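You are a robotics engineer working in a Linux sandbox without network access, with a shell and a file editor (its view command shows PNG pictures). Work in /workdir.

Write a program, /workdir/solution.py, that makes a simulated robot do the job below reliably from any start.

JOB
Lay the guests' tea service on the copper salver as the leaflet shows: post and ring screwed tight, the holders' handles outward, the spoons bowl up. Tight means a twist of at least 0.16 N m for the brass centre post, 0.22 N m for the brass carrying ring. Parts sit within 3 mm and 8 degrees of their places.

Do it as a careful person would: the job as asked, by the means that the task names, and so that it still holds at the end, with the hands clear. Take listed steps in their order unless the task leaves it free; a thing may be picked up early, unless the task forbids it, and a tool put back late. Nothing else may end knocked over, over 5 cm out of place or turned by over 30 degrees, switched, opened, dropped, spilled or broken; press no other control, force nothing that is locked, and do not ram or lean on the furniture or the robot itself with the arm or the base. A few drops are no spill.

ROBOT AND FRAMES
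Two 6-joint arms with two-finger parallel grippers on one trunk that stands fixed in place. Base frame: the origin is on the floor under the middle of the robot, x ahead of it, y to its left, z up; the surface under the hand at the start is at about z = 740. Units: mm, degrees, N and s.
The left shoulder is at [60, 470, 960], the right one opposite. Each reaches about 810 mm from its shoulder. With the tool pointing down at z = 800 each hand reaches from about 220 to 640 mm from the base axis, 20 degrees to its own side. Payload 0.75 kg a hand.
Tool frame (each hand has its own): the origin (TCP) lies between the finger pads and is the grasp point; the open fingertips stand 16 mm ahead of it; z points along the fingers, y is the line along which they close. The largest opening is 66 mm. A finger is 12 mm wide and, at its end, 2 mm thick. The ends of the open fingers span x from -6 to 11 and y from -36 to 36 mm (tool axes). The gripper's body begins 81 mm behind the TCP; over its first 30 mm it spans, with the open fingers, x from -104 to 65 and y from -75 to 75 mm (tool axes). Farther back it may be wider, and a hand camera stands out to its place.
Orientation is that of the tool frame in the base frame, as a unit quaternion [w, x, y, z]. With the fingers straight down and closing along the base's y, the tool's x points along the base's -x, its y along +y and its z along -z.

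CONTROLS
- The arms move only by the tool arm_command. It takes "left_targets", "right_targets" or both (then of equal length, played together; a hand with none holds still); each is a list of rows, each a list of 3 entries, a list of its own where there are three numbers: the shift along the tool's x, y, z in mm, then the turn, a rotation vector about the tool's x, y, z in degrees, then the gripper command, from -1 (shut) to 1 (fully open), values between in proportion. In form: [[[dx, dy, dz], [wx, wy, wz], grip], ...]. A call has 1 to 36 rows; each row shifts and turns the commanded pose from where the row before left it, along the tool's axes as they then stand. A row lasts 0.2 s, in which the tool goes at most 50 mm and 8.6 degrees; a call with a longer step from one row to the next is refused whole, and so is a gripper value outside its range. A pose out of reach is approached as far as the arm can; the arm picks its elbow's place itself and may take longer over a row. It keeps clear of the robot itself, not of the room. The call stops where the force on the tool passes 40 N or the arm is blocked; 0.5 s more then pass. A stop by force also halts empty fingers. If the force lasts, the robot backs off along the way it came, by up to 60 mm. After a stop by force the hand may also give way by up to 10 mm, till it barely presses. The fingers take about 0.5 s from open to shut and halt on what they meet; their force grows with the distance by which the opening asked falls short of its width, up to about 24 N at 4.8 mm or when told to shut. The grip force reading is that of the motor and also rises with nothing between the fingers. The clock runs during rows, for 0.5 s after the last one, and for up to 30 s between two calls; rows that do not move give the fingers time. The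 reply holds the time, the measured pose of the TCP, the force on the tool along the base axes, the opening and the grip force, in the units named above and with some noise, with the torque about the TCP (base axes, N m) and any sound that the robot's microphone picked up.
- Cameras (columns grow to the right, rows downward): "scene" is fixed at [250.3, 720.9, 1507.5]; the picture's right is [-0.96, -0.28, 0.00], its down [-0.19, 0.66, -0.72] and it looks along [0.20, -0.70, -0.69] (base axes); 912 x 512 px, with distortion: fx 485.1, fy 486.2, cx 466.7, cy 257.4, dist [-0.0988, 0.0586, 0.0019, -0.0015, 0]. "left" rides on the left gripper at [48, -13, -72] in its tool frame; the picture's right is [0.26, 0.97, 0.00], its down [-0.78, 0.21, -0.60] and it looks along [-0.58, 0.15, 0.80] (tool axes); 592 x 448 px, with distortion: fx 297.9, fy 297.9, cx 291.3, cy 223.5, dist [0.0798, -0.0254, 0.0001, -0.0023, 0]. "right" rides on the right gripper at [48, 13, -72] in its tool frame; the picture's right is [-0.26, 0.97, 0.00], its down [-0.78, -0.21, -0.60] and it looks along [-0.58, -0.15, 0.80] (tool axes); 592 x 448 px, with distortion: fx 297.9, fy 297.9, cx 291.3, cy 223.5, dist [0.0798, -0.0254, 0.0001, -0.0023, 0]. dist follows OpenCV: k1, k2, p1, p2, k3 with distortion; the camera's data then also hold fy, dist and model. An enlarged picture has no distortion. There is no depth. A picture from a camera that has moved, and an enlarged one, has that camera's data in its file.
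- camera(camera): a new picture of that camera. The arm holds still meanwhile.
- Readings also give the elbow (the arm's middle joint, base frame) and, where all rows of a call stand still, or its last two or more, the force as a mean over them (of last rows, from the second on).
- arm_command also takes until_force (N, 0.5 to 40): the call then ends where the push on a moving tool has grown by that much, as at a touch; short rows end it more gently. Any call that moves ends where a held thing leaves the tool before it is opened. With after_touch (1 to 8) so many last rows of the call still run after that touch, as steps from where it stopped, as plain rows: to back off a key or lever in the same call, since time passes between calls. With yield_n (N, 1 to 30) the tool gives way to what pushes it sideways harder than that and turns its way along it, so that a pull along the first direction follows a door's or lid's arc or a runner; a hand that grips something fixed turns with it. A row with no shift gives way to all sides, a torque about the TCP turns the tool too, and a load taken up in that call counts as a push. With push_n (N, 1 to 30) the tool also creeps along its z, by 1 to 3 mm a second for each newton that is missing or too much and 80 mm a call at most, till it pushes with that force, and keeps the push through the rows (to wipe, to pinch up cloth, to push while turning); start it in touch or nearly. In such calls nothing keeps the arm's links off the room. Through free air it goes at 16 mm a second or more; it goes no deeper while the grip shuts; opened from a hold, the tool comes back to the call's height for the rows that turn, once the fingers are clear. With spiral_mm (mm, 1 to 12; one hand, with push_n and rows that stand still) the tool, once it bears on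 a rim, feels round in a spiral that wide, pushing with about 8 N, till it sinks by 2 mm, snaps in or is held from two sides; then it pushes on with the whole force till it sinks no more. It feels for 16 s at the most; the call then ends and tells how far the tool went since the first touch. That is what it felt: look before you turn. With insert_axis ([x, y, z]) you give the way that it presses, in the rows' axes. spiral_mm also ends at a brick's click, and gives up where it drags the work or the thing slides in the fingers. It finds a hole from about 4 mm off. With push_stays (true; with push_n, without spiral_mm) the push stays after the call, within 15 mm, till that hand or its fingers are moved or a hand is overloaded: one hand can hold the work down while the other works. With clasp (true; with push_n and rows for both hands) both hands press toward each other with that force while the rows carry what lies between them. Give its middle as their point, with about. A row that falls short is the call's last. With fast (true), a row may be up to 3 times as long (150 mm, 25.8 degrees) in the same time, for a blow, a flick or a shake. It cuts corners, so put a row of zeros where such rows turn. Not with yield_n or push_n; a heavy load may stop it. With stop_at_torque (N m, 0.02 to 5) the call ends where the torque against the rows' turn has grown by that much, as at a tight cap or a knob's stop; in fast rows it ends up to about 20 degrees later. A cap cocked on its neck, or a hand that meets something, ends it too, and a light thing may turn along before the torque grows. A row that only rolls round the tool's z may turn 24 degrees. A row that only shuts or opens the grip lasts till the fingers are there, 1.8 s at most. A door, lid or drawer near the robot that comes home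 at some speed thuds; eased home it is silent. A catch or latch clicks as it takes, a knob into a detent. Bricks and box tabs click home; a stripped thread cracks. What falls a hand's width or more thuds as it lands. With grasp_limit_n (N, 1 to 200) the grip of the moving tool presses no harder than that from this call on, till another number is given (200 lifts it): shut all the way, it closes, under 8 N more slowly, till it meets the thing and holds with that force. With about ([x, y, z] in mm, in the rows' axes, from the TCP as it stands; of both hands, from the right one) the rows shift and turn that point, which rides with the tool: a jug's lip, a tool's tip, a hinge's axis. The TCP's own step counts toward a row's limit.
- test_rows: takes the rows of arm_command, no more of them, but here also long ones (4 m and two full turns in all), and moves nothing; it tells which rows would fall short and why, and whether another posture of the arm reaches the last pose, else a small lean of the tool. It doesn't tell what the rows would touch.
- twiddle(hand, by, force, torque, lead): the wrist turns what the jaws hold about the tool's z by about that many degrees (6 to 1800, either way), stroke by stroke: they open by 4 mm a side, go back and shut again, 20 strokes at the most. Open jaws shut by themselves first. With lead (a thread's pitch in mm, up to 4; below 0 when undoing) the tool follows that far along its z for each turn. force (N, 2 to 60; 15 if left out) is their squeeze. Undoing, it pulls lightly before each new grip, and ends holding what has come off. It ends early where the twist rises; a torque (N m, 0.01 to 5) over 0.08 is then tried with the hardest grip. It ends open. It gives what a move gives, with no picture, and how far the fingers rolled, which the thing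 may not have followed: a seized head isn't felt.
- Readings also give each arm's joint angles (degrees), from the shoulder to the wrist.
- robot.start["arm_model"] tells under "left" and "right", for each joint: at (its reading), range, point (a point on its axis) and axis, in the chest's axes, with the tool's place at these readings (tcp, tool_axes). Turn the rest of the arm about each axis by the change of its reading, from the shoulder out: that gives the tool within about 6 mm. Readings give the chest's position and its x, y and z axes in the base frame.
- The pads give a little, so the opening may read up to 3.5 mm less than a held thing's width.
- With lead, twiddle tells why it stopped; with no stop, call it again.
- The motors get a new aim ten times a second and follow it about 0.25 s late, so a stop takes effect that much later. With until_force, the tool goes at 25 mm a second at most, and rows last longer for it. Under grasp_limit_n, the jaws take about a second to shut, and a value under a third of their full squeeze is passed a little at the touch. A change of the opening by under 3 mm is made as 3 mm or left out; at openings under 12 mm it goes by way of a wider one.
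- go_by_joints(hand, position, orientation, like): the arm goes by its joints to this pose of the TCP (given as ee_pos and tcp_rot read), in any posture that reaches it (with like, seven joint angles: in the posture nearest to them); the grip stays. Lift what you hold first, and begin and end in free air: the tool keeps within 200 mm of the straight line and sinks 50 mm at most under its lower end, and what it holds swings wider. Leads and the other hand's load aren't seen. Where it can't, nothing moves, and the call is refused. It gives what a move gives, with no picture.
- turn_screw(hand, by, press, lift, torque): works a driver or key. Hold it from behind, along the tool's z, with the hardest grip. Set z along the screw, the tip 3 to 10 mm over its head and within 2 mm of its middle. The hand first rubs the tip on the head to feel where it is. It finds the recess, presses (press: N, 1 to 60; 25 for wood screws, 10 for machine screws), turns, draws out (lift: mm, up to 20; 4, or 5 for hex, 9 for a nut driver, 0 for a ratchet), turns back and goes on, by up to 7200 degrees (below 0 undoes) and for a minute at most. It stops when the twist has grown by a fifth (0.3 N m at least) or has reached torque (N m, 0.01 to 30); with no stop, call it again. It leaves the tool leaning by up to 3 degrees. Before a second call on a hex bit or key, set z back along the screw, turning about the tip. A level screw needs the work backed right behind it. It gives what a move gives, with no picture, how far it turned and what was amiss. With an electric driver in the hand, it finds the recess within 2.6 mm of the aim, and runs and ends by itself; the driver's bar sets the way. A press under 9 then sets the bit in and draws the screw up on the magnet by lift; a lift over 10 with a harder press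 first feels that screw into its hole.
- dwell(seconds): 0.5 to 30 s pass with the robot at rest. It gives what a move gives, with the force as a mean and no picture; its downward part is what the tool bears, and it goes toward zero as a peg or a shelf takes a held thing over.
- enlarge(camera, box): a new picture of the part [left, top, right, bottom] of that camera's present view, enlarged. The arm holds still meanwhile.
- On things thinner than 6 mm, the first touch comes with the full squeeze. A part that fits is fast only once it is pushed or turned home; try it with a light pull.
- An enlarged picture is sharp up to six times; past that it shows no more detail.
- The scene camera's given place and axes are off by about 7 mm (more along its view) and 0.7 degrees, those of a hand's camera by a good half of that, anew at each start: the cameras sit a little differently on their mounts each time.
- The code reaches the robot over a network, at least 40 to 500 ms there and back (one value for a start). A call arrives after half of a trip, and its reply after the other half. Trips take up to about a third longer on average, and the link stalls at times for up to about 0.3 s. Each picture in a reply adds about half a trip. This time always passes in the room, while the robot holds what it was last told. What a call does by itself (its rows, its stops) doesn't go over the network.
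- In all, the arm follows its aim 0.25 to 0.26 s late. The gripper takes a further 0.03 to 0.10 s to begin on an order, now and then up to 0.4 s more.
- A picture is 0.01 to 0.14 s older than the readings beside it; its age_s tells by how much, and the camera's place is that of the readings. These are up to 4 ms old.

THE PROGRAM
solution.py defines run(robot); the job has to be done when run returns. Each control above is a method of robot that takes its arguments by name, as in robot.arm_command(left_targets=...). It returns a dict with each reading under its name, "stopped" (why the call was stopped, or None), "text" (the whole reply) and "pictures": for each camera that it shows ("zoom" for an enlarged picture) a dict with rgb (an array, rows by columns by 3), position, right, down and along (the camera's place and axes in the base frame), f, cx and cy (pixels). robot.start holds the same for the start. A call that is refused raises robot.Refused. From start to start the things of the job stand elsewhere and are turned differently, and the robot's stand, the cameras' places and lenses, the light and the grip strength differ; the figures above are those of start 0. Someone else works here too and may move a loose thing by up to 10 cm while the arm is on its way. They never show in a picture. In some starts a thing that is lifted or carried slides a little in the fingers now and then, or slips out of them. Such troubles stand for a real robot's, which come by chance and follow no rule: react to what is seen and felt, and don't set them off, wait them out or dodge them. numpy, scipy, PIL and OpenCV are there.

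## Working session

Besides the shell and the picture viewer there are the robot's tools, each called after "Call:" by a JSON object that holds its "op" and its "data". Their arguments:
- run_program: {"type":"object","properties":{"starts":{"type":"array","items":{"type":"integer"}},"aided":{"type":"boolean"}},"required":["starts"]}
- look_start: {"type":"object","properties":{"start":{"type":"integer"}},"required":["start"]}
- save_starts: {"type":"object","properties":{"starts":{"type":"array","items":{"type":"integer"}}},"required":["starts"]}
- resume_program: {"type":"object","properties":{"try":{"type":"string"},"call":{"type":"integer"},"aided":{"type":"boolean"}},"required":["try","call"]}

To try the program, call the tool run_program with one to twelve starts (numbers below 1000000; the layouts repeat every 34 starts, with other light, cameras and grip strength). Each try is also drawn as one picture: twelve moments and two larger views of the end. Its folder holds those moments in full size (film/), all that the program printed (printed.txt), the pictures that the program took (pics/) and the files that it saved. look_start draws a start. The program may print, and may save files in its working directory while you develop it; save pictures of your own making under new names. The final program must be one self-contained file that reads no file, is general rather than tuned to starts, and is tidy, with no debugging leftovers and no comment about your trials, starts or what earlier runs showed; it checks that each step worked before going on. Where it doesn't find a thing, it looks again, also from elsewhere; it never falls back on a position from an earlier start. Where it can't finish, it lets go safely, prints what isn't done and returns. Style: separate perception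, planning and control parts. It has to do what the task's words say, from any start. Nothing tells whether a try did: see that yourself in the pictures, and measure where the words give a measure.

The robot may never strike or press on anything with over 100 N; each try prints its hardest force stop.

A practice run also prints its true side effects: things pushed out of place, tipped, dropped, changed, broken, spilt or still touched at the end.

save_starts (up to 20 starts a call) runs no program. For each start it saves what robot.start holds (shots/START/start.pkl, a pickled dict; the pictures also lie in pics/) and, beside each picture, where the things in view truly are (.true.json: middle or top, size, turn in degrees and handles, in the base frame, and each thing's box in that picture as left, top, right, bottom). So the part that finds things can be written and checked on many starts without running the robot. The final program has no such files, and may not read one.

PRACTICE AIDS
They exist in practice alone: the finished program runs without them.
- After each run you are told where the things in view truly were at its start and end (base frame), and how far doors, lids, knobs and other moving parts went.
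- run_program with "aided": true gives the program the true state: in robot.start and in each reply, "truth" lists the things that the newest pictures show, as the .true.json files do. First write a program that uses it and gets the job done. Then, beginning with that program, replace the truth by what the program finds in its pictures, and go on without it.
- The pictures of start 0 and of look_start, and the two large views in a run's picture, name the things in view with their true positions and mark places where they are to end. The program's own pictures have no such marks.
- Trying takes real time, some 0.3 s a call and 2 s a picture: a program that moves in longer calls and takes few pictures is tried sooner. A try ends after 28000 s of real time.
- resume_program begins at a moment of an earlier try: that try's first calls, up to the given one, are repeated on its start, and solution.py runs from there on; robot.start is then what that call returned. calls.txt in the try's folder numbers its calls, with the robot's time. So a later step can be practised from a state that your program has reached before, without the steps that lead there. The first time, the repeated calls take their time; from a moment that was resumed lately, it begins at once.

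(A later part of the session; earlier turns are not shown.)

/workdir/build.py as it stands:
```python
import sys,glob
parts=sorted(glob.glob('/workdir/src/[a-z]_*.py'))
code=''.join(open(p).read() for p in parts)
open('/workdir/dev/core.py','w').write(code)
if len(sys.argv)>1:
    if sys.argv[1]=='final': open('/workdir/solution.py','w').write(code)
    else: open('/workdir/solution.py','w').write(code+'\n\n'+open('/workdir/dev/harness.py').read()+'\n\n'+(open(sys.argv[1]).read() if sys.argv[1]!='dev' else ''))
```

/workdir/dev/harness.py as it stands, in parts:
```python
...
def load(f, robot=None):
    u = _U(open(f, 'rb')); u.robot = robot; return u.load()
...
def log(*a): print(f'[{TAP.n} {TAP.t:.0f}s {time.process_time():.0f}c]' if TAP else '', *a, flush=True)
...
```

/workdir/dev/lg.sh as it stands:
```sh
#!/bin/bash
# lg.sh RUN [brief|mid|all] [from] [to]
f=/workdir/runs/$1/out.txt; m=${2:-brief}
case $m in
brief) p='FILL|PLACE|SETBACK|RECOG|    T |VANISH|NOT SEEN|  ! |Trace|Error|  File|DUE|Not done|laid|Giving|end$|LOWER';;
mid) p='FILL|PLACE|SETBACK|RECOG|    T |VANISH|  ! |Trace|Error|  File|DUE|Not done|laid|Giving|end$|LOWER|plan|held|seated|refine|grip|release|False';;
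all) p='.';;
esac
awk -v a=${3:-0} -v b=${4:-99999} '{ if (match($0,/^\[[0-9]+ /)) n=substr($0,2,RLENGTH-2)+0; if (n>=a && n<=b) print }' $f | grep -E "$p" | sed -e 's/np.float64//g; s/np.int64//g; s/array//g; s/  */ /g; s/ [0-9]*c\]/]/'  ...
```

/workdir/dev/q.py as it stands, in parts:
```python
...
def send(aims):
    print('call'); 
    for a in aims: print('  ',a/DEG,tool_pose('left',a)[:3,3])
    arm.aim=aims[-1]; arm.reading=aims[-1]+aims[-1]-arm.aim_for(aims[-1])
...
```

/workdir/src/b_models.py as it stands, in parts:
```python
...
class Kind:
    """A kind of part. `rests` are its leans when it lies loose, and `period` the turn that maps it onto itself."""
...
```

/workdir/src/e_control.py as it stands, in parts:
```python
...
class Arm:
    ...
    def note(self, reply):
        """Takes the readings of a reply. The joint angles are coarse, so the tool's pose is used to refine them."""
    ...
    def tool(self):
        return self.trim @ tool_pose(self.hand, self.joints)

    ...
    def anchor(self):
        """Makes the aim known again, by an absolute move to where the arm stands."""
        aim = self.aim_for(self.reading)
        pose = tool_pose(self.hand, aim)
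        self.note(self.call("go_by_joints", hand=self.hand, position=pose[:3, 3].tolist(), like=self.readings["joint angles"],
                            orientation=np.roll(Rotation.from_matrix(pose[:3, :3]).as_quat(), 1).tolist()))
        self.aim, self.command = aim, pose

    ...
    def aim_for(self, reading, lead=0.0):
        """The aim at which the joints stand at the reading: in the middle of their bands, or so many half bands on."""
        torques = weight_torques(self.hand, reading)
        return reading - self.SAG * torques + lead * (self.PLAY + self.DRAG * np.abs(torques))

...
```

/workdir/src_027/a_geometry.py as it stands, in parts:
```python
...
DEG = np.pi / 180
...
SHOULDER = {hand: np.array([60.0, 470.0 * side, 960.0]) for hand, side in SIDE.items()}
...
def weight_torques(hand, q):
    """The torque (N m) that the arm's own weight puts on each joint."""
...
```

Call:
{"op": "resume_program", "data": {"try": "028_start24", "call": 71}}

```text
start 24: the program ran to its end; ended at 234 s after 30 calls; force stops 4, the hardest at 40 N; side effects: service post is still touched; picture: runs/030_start24/film.png
truly, at the start (base frame, mm): copper service salver middle [535.0, 170.0, 774.0], turned -90.0 degrees; copper sugar dish middle [400.0, -25.0, 769.0], turned 115.0 degrees; copper glass holder middle [416.0, 377.0, 774.0], turned 90.0 degrees; blue-rimmed tea glass middle [413.0, 564.0, 783.0], turned 18.0 degrees; copper glass lid middle [411.0, -138.0, 770.0], turned 155.0 degrees; guest spoon middle [677.0, 35.0, 804.0], turned -90.0 degrees; copper glass holder middle [502.0, 377.0, 774.0], turned 90.0 degrees; blue-rimmed tea glass middle [502.0, 485.0, 795.0], turned -90.0 degrees; copper glass lid middle [502.0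, -148.0, 770.0], turned -90.0 degrees; guest spoon middle [677.0, -7.0, 804.0], turned -90.0 degrees; copper glass holder middle [588.0, 377.0, 774.0], turned 90.0 degrees; blue-rimmed tea glass middle [588.0, 485.0, 795.0], turned -90.0 degrees; copper glass lid middle [625.0, -241.0, 758.0], turned -174.0 degrees; guest spoon middle [677.0, -49.0, 804.0], turned -90.0 degrees; copper glass holder middle [674.0, 377.0, 774.0], turned 90.0 degrees; blue-rimmed tea glass middle [674.0, 485.0, 795.0], turned -90.0 degrees
truly, at the end (base frame, mm): copper service salver middle [505.0, 182.0, 774.0], turned -87.0 degrees; copper sugar dish middle [400.0, -25.0, 769.0], turned 115.0 degrees; copper glass holder middle [416.0, 377.0, 774.0], turned 90.0 degrees; blue-rimmed tea glass middle [413.0, 564.0, 783.0], turned 18.0 degrees; copper glass lid middle [411.0, -138.0, 770.0], turned 155.0 degrees; guest spoon middle [677.0, 35.0, 804.0], turned -90.0 degrees; copper glass holder middle [502.0, 377.0, 774.0], turned 90.0 degrees; blue-rimmed tea glass middle [502.0, 485.0, 795.0], turned -90.0 degrees; copper glass lid middle [502.0, -148.0, 770.0], turned -90.0 degrees; guest spoon middle [677.0, -7.0, 804.0], turned -90.0 degrees; copper glass holder middle [588.0, 377.0, 774.0], turned 90.0 degrees; blue-rimmed tea glass middle [588.0, 485.0, 795.0], turned -90.0 degrees; copper glass lid middle [625.0, -241.0, 758.0], turned -174.0 degrees; guest spoon middle [677.0, -49.0, 804.0], turned -90.0 degrees; copper glass holder middle [674.0, 377.0, 774.0], turned 90.0 degrees; blue-rimmed tea glass middle [674.0, 485.0, 795.0], turned -90.0 degrees
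```

```bash
cd /workdir; d=$(ls -d runs/* | tail -1); echo $d; grep -h -E "EXP|Error|Trace|File" $d/out.txt | cut -d']' -f2- | sed 's/  */ /g' | cut -c1-150
```

```text
runs/030_start24
 EXP start q [62.21 43.08 0.69 24.79] lag [1.55 0.53] F [-3.0, 1.0, -1.3] tau 10.4 [600. -26. 835.]
 EXP up1 q [62.23 42.91 0.8 25.11] lag [2.56 0.36] F [1.2, -1.3, -4.7] tau 10.41 [600. -26. 835.]
 EXP up1 q [61.74 43. 1.1 24.78] lag [3.08 0.45] F [6.2, -5.6, -5.6] tau 10.4 [602. -27. 842.]
 EXP up1 q [60.73 43.01 1.29 24.7 ] lag [3.06 0.46] F [8.7, -8.3, -5.6] tau 10.39 [603. -28. 855.]
 EXP up1 q [59.72 43. 1.28 24.69] lag [3.05 0.45] F [7.7, -6.4, -5.9] tau 10.38 [605. -29. 868.]
 EXP up1 q [58.9 42.98 1.1 24.89] lag [3.23 0.43] F [4.6, -4.0, -6.1] tau 10.37 [605. -30. 878.]
 EXP up1 q [57.78 43.01 1.09 24.92] lag [3.11 0.46] F [8.7, -8.4, -4.3] tau 10.35 [606. -31. 892.]
 EXP up1 q [56.73 43.01 1.19 24.7 ] lag [3.06 0.46] F [12.1, -11.0, -4.1] tau 10.32 [607. -32. 907.]
 EXP up1 q [55.39 43.5 1.18 24.39] lag [2.73 0.95] F [10.7, -11.2, -3.7] tau 10.28 [607. -32. 921.]
 EXP base 43 25 q [57.34 43.12 -0.61 25.31] lag [0.84 0.65] F [-7.1, 7.3, -0.9] tau 10.33 [604. -33. 896.]
 EXP slow q [53.33 42.82 -0.02 25.4 ] lag [2.9 0.35] F [12.2, -10.8, -3.1] tau 10.22 [606. -34. 950.]
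 EXP wait q [53.24 42.88 -0.21 25.4 ] lag [2.81 0.41] F [9.7, -10.0, -3.3] tau 10.22 [606. -34. 951.]
 EXP stop
 EXP fast q [57.07 42.99 -0.2 25.9 ] lag None F [-7.5, 6.5, -1.8] tau 10.32 [604. -32. 899.]
 EXP base 36 37 q [61.4 36.81 -0.62 36.6 ] lag [0.57 1.33] F [-5.6, 5.5, -1.0] tau 10.44 [595. -25. 864.]
 EXP slow q [58.04 35.62 -0.11 37.7 ] lag [3.3 0.15] F [8.5, -8.5, -3.7] tau 10.38 [600. -27. 913.]
 EXP wait q [57.71 35.69 -0.11 37.48] lag [2.98 0.22] F [11.8, -10.0, -3.6] tau 10.37 [600. -28. 917.]
 EXP stop
 EXP fast q [61.52 36.4 0.09 36.8 ] lag None F [4.9, -4.7, -1.6] tau 10.44 [597. -24. 865.]
 EXP base 36 20 q [61.55 36.36 -0.51 20.28] lag [0.73 0.89] F [-0.3, -0.2, 0.2] tau 10.56 [622. -49. 910.]
 EXP slow q [58.04 35.81 -1. 20.69] lag [3.33 0.35] F [4.4, -5.0, -5.3] tau 10.47 [622. -50. 960.]
 EXP wait q [57.79 35.79 -1.01 20.69] lag [3.07 0.33] F [6.9, -7.0, -4.6] tau 10.47 [623. -50. 964.]
 EXP stop
 EXP fast q [60.98 36.87 0.5 19.68] lag None F [4.8, -3.9, -0.5] tau 10.54 [623. -48. 915.]
 EXP base 28 20 q [66.64 28.22 -0.42 20.4 ] lag [0.87 0.76] F [-5.1, 5.1, -0.7] tau 10.73 [632. -57. 909.]
 EXP stop
 EXP slow q [66.59 28.47 -0.71 19.97] lag None F [-2.5, 1.1, -2.1] tau 10.73 [632. -58. 909.]
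Traceback (most recent call last):
 File "solution.py", line 2521, in run
 File "solution.py", line 2542, in main
 File "solution.py", line 2533, in to
TypeError: unsupported operand type(s) for -: 'NoneType' and 'float'
```

```bash
cd /workdir
cat > dev/x32.py <<'E'

def main(robot):
    job, _ = load('/workdir/runs/028_start3/state_300.pkl', robot); arm = job.arms['left']; arm.note(robot.start); arm.aim = None; arm.opening = 0
    arm.anchor(); q0 = arm.reading.copy()
    def show(tag): log('EXP', tag, 'q', arm.reading[1:5] / DEG, 'lag', (arm.reading - arm.aim)[1:3] / DEG if arm.aim is not None else None, 'F', arm.readings['wrist_force'], 'tau', weight_torques('left', arm.reading)[1].round(2), arm.tool[:3, 3].round(1))
    def aim():
        if arm.aim is None: arm.anchor()
        return arm.aim
    def to(q, n=1):
        try: arm.send(np.linspace(aim(), q, n + 1)[1:])
        except Setback: log('EXP stop')
    show('start')
    for i in range(10):
        to(aim() + np.r_[0, -.6, 0, 0, 0, 0] * DEG, 2); show('up1')
    to(aim() + np.r_[0, -6, 0, 0, 0, 0] * DEG, 20); show('out')
    for el, wr in ((36, 20), (30, 12), (26, 10)):
        base = np.r_[q0[0], np.array([59 - (el - 36) * .62, el, 0, wr, 0]) * DEG]
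        for n in (12, 6, 3):
            to(arm.aim_for(base, np.eye(6)[1]), 12)
            to(arm.aim_for(base - np.eye(6)[1] * 6 * DEG, -np.eye(6)[1]), n); show(f'{el} rows {n}')
E
python3 build.py dev/x32.py; W=200 dev/lg.sh 028_start3 all 201 300 | grep -A1 "grip 0"; W=200 dev/lg.sh 028_start24 all 242 300 | grep -A1 "grip 0";  W=200 dev/lg.sh 028_start0 all 219 450 | grep -A1 "grip 0"
```

```text
[213 343s] grip 0 gap 3.5 27.3
[214 345s] slide 70.0 err [ 0.06 0.63 -1.6 ] [ 0.17 -0.01 -0.08] F [4.0, -3.9, -1.7]
--
[269 449s] grip 0 gap 3.8 26.7
[270 450s] slide 70.0 err [-0.4 0.3 -0.89] [-0.25 0.2 -0.24] F [2.8, -2.0, -1.3]
[252 450s] grip 0 gap 3.2 26.7
[253 453s] slide 70.0 err [-1.14 -0.45 -6.73] [ 0.04 -0.33 -0.11] F [4.5, 4.2, -0.8]
[231 378s] grip 0 gap 4.0 24.2
[232 380s] slide 70.0 err [ 1.05 0.77 -0.6 ] [ 0.04 -0.13 -0.38] F [8.2, 5.0, -0.3]
--
[266 440s] grip 0 gap 3.8 24.2
[267 442s] slide 70.0 err [-0.91 0.26 -1.59] [-0.17 -0.12 0.18] F [1.1, 0.2, -1.6]
--
[306 509s] grip 0 gap 4.0 24.4
[307 511s] slide 70.0 err [-0.01 0.65 -0.42] [ 0.09 0.02 -0.09] F [8.2, 4.2, -1.2]
--
[346 576s] grip 0 gap 3.8 24.0
[347 578s] slide 70.0 err [ 0.91 0.58 -1.98] [-0.06 -0.12 -0.06] F [1.6, 1.0, -1.6]
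--
[411 698s] grip 0 gap 4.0 24.1
[412 700s] slide 70.0 err [ 0.09 -1.77 -0.46] [-0.1 0.02 -0. ] F [0.7, 0.0, -1.0]
```

Call:
{"op": "resume_program", "data": {"try": "028_start3", "call": 309}}

```text
start 3: the program ran to its end; ended at 588 s after 30 calls; force stops 0; side effects: service spoon is still touched; picture: runs/031_start3/film.png
truly, at the start (base frame, mm): copper service salver middle [485.0, 220.0, 774.0], turned -90.0 degrees; copper sugar dish middle [339.0, 22.0, 769.0], turned 74.0 degrees; copper glass holder middle [366.0, 427.0, 774.0], turned 90.0 degrees; blue-rimmed tea glass middle [332.0, 669.0, 765.0], turned 11.0 degrees; copper glass lid middle [380.0, -106.0, 770.0], turned 13.0 degrees; guest spoon middle [627.0, 85.0, 804.0], turned -90.0 degrees; copper glass holder middle [452.0, 427.0, 774.0], turned 90.0 degrees; blue-rimmed tea glass middle [452.0, 535.0, 795.0], turned -90.0 degrees; copper glass lid middle [493.0, -181.0, 758.0], turned -81.0 degrees; guest spoon middle [627.0, 43.0, 804.0], turned -90.0 degrees; copper glass holder middle [538.0, 427.0, 774.0], turned 90.0 degrees; blue-rimmed tea glass middle [538.0, 535.0, 795.0], turned -90.0 degrees; copper glass lid middle [538.0, -98.0, 770.0], turned -90.0 degrees; guest spoon middle [627.0, 1.0, 804.0], turned -90.0 degrees; copper glass holder middle [624.0, 427.0, 774.0], turned 90.0 degrees; blue-rimmed tea glass middle [624.0, 535.0, 795.0], turned -90.0 degrees
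truly, at the end (base frame, mm): copper service salver middle [490.0, 217.0, 774.0], turned -90.0 degrees; copper sugar dish middle [339.0, 22.0, 769.0], turned 74.0 degrees; copper glass holder middle [366.0, 427.0, 774.0], turned 90.0 degrees; blue-rimmed tea glass middle [332.0, 669.0, 765.0], turned 11.0 degrees; copper glass lid middle [380.0, -106.0, 770.0], turned 12.0 degrees; guest spoon middle [627.0, 85.0, 804.0], turned -90.0 degrees; copper glass holder middle [452.0, 427.0, 774.0], turned 90.0 degrees; blue-rimmed tea glass middle [452.0, 535.0, 795.0], turned -90.0 degrees; copper glass lid middle [493.0, -181.0, 758.0], turned -81.0 degrees; guest spoon middle [425.0, 282.0, 808.0], turned 46.0 degrees; copper glass holder middle [538.0, 427.0, 774.0], turned 90.0 degrees; blue-rimmed tea glass middle [538.0, 535.0, 795.0], turned -90.0 degrees; copper glass lid middle [538.0, -98.0, 770.0], turned -90.0 degrees; guest spoon middle [551.0, 279.0, 808.0], turned -72.0 degrees; copper glass holder middle [624.0, 427.0, 774.0], turned 90.0 degrees; blue-rimmed tea glass middle [624.0, 535.0, 795.0], turned -90.0 degrees
```

```bash
cd /workdir; d=$(ls -d runs/* | tail -1); echo $d; grep -h -E "EXP|Error|Trace|File" $d/out.txt | cut -d']' -f2- | sed 's/  */ /g' | cut -c1-150
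```

```text
runs/031_start3
 EXP start q [ 69.17 32.07 -33.22 26.38] lag [1.59 0.52] F [-2.0, 0.9, 0.0] tau 10.66 [625.3 -38.8 845.9]
 EXP up1 q [ 69.16 31.59 -33.22 26.81] lag [2.18 0.04] F [6.4, -4.2, -3.3] tau 10.66 [625.4 -39.6 848.8]
 EXP up1 q [ 69. 31.9 -33.42 26.7 ] lag [2.62 0.35] F [11.7, -8.0, -4.7] tau 10.66 [625.2 -39.4 848.9]
 EXP up1 q [ 68.53 31.91 -33.11 26.59] lag [2.75 0.35] F [9.8, -6.4, -4.0] tau 10.66 [626. -40. 855.]
 EXP up1 q [ 68.23 31.8 -32.61 26.78] lag [3.06 0.25] F [0.3, -0.3, -5.2] tau 10.66 [625.9 -40.6 859. ]
 EXP up1 q [ 67.3 32. -32.8 26.3] lag [2.73 0.44] F [11.0, -7.6, -4.8] tau 10.65 [626.7 -42.6 871.1]
 EXP up1 q [ 66.73 32. -33.2 26.58] lag [2.75 0.45] F [4.4, -4.0, -3.9] tau 10.65 [627.5 -42.3 878.3]
 EXP up1 q [ 65.98 31.88 -33.62 26.58] lag [2.61 0.33] F [10.5, -7.0, -3.0] tau 10.64 [628.7 -43. 889.6]
 EXP up1 q [ 65.52 31.8 -32.8 26.69] lag [2.74 0.25] F [4.0, -3.0, -5.0] tau 10.64 [629.5 -42.6 895.5]
 EXP up1 q [ 65.1 31.49 -33.19 26.89] lag [ 2.93 -0.07] F [6.6, -4.7, -4.2] tau 10.64 [629.9 -43.5 903.4]
 EXP up1 q [ 64.55 31.52 -33.11 26.79] lag [ 2.98 -0.04] F [6.4, -5.5, -4.0] tau 10.63 [630.6 -43.6 910.7]
 EXP out q [ 58.71 31.2 -32.53 26.89] lag [ 3.13 -0.35] F [4.4, -2.8, -3.8] tau 10.49 [632. -43.8 990.9]
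 EXP 36 rows 12 q [53.38 35.79 -0.8 20.39] lag [2.96 0.33] F [1.8, -1.2, -3.1] tau 10.3 [ 659.2 -7. 1031.2]
 EXP 36 rows 6 q [52.5 36.47 -0.43 19.77] lag [2.08 1.01] F [5.9, -5.5, -0.7] tau 10.26 [ 658.6 -5.8 1039.2]
 EXP 36 rows 3 q [52.68 36.17 -0.72 19.98] lag [2.26 0.72] F [6.9, -6.7, -1.4] tau 10.27 [ 658.5 -6.4 1038.6]
 EXP 30 rows 12 q [56.6 30. -1.11 12.1 ] lag [2.51 0.55] F [7.1, -6.8, -1.5] tau 10.45 [ 671.1 -16.3 1065.7]
 EXP 30 rows 6 q [56.29 30.18 -0.41 12.08] lag [2.2 0.73] F [12.4, -10.1, 1.2] tau 10.44 [ 670.8 -15.7 1068.4]
 EXP 30 rows 3 q [57.02 29.51 -1.42 12.59] lag [2.93 0.05] F [1.0, -1.9, -3.9] tau 10.47 [ 671.3 -17. 1062.5]
 EXP 26 rows 12 q [58.8 26.5 -1.4 10.1] lag [2.25 1.04] F [9.3, -6.1, -1.3] tau 10.53 [ 674.8 -19.7 1073. ]
 EXP 26 rows 6 q [58.89 26.19 0.2 9.98] lag [2.34 0.73] F [5.3, -3.3, -2.3] tau 10.54 [ 675.5 -19.1 1074.8]
 EXP 26 rows 3 q [59.08 26.47 0.2 9.96] lag [2.52 1.01] F [-0.2, 0.3, -1.9] tau 10.55 [ 675.7 -19.5 1069.9]
```

```bash
cd /workdir
W=200 dev/lg.sh 028_start24 all 252 278 | grep -v "^Setback"; for s in 0 3; do W=200 dev/lg.sh 028_start$s all 201 450 | grep -E "held|watch|LOWER|SETBACK the spoon" | sed 's/change.*dfoot/dfoot/' | head -32; done
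```

```text
[252 450s] grip 0 gap 3.2 26.7
[253 453s] slide 70.0 err [-1.14 -0.45 -6.73] [ 0.04 -0.33 -0.11] F [4.5, 4.2, -0.8]
[254 453s] locate right True mat [532.13 168.66 -0.31 -27.02 11.06 3.16] trim [ 0.22 -0.29 -0.05 0.06 0. 0.01] tool [656. -15. 892.]
[254 453s] held spoon NOT SEEN sup 0.35 [[11.0, 27.0]] gap 3.2
[254 453s] release (None, '[441.8 110.1 756. ] t0.0 y18', ([ 0.73, 0.24, -0.65]))
[257 461s] plan watch [-81.99 246.23 153.31] [-0.31 0.95 -0. ]
[259 466s] locate left True mat [532.28 168.58 -0.33 -26.96 10.9 3.12] trim [-0.25 -0.2 -0.07 0.09 -0.04 0.18] tool [400. 302. 904.]
[260 466s] locate right True mat [532.45 168.88 -0.29 -27. 10.64 3.15] trim [ 0.68 -0.76 0.13 0.05 0.11 0.06] tool [431. 107. 904.]
[260 466s] held spoon change [ 4.5 -0.1 4.3 1.4 -4. -2.1] foot [-66.5 0.8 70.4] dfoot [-0.2 0.8 -0.4] [442.1 109. 807.5] t3.8 y20 sup 0.65 [[13.0, 27.0], [46.0, 60.0]] gap 3.2
[260 466s] release (None, '[441.8 110.1 756. ] t0.0 y18', ([ 0.77, 0.23, -0.59]))
[261 469s] slide 70.0 err [-0.85 -0.99 -4.28] [-0.28 -0.14 -0.01] F [1.8, 2.9, -1.4]
[262 469s] locate left True mat [532.49 168.75 -0.31 -26.91 10.62 3.13] trim [-0.6 -0.42 0.47 0.12 0.01 0.17] tool [401. 301. 904.]
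[263 469s] locate right True mat [532.56 168.87 -0.3 -26.89 10.63 3.1 ] trim [ 0.12 -0.24 0.08 0.05 0.07 0.08] tool [424. 104. 899.]
[263 469s] held spoon change [ 0. 0.5 1.6 0.3 -0.3 -3.8] foot [-66.7 5.4 71.6] dfoot [-0.2 4.6 1.2] [442.9 104.4 802.4] t3.1 y20 sup 0.72 [[15.0, 26.0], [51.0, 61.0]] gap 3.2
[263 469s] release (None, '[441.8 110.1 756. ] t0.0 y18', ([ 0.78, 0.22, -0.59]))
[267 478s] settle 3 err [0.6 1.3 7.66]
[268 479s] dip err [-0.17 -1.69 -6.28] F [0.9, 1.0, 1.7]
[269 481s] slide 22.0 err [-0.42 -2.35 -1.76] [-0.64 -0.55 -0.47] F [-3.2, -8.2, 1.2]
[270 483s] slide 22.0 err [-1.6 -0.88 -2.03] [-1.1 -1.06 2.12] F [-4.1, -9.2, 1.4]
[271 485s] slide 22.0 err [-0.38 -1.14 -1.1 ] [-0.14 0.08 -1.32] F [-0.7, -0.3, 2.9]
[272 486s] slide 22.0 err [ 0.2 -0.38 0.4 ] [-0.08 0.2 -1.39] F [-2.7, -9.0, 3.3]
[272 486s] LOWER short -2.1
[274 488s] grip 31.8 gap 31.9 0.0
[275 490s] slide 70.0 err [-1. -1. -1.18] [-0.12 -0.04 -0.2 ] F [-1.4, -3.3, -1.3]
[276 492s] grip 40 gap 40.0 0.0
[277 492s] locate right True mat [532.5 168.78 -0.31 -26.79 10.62 3.1 ] trim [-0.08 0.05 0.39 0.01 -0. 0.08] tool [391. 95. 870.]
[277 492s] seated spoon [445.2 111.4 756.1] t14.9 y154 moved [3.3 1.6 2.2] sup 0.49 [[41.0, 80.0]]
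[277 492s] SETBACK the spoon isn't where it was
[233 380s] held spoon dfoot [-0. -1.2 -0. ] [634.4 -65.8 803.7] t7.2 y69 sup 0.69 [[84.0, 117.0]] gap 3.8
[236 389s] plan watch [-210.33 160.32 196.47] [-0.88 0.47 -0. ]
[239 393s] held spoon dfoot [ 2.1 -0.3 -2.7] [388.1 146.4 810.5] t1.4 y65 sup 0.69 [[69.0, 111.0], [40.0, 43.0]] gap 3.8
[249 407s] LOWER short -0.1
[268 442s] held spoon dfoot [-0.1 -2.2 -0. ] [388.5 151.2 806.5] t0.7 y65 sup 0.73 [[73.0, 97.0]] gap 3.8
[271 451s] plan watch [-132.71 -246.33 170.39] [ 0.68 0.73 -0. ]
[274 456s] held spoon dfoot [ 0.1 -0.5 -0.5] [522.1 155.5 810. ] t0.8 y-42 sup 0.67 [[59.0, 92.0], [35.0, 44.0]] gap 3.8
[291 479s] LOWER short 2.0
[308 511s] held spoon NOT SEEN sup 0.33 [[15.0, 41.0]] gap 4.0
[312 526s] plan watch [-172.21 221.52 179.28] [-0.73 0.68 0. ]
[315 529s] held spoon dfoot [2.9 6. 3.4] [397.6 150.3 810.2] t4.6 y53 sup 0.62 [[20.0, 36.0], [36.0, 49.0]] gap 4.0
[318 532s] held spoon dfoot [-0.2 -1. 0.7] [390.4 151.5 807.6] t0.5 y49 sup 0.74 [[24.0, 35.0], [43.0, 52.0]] gap 4.0
[324 541s] LOWER short -1.7
[348 578s] held spoon dfoot [ 0. -2. -0.] [ 630.8 -149.9 801.7] t6.6 y80 sup 0.71 [[94.0, 129.0]] gap 3.8
[351 585s] plan watch [-122.06 239.94 166.92] [-0.73 0.68 -0. ]
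[354 589s] held spoon dfoot [ 2.3 -1. 2.1] [527.5 22.5 804.7] t0.8 y48 sup 0.64 [[91.0, 131.0], [27.0, 48.0]] gap 3.8
[362 601s] LOWER short -0.2
[367 606s] SETBACK the spoon isn't where it was
[387 658s] SETBACK the spoon isn't where it was
[413 700s] held spoon dfoot [-0.4 8.5 -0.8] [ 630.4 -192.4 804.3] t8.2 y70 sup 0.6 [[31.0, 47.0]] gap 3.8
[417 714s] plan watch [149.61 230.91 170.19] [0.47 0.88 0. ]
[420 718s] held spoon dfoot [-1. -1.3 -1. ] [395.3 19.9 808.4] t1.7 y-27 sup 0.68 [[34.0, 52.0], [34.0, 44.0]] gap 3.8
[428 730s] LOWER short -1.0
[215 345s] held spoon NOT SEEN sup 0.45 [[9.0, 16.0]] gap 3.4
[219 361s] plan watch [-205.42 -153.58 168.02] [-0.87 -0.49 -0. ]
[222 369s] held spoon dfoot [-2. -9.8 -1.1] [566.8 290. 808.9] t9.8 y112 sup 0.76 [[21.0, 33.0], [44.0, 49.0]] gap 3.4
[225 374s] held spoon dfoot [-1.6 -2. -2.8] [557.7 287.4 809. ] t1.9 y104 sup 0.7 [[20.0, 32.0], [39.0, 49.0]] gap 3.4
[231 385s] LOWER short -2.9
[236 389s] SETBACK the spoon isn't where it was
[271 450s] held spoon NOT SEEN sup 0.37 [[8.0, 19.0]] gap 3.8
[275 465s] plan watch [ 78.4 -311.91 197.37] [ 0.71 -0.71 0. ]
[279 472s] held spoon dfoot [-0.8 0.3 -0.4] [426.1 282.8 808.4] t1.1 y-135 sup 0.49 [[4.0, 23.0], [32.0, 45.0]] gap 3.8
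[286 482s] LOWER short 0.0
[291 487s] SETBACK the spoon isn't where it was
[311 530s] held spoon dfoot [ 0. -0.6 0. ] [626.4 -36.4 751.9] t2.7 y124 sup 0.51 [[46.0, 87.0]] gap 3.8
[314 532s] held spoon dfoot [-0.1 0.3 -0. ] [592.3 -32.2 758. ] t2.7 y124 sup 0.54 [[51.0, 89.0]] gap 4.0
[318 542s] plan watch [ 102.09 -271.93 220.17] [ 0.7 -0.71 0. ]
[321 547s] held spoon dfoot [-0.3 2.8 3.8] [426.3 155.1 807.4] t1.3 y-130 sup 0.6 [[43.0, 85.0], [34.0, 41.0]] gap 3.8
[325 558s] plan watch [ 131.71 -252.68 201.49] [ 0.83 -0.55 -0. ]
[328 563s] held spoon dfoot [ 0.5 -0.2 -0.5] [397.1 167.2 808.5] t0.8 y-126 sup 0.62 [[47.0, 87.0], [38.0, 47.0]] gap 3.8
[342 582s] LOWER short -1.7
[357 613s] SETBACK the spoon isn't where it was
```

```bash
cd /workdir; wc -l src/*.py
```

```text
   187 src/a_geometry.py
   322 src/b_models.py
   690 src/c_perception.py
   521 src/d_planning.py
   211 src/e_control.py
   486 src/f_job.py
  2417 total
```

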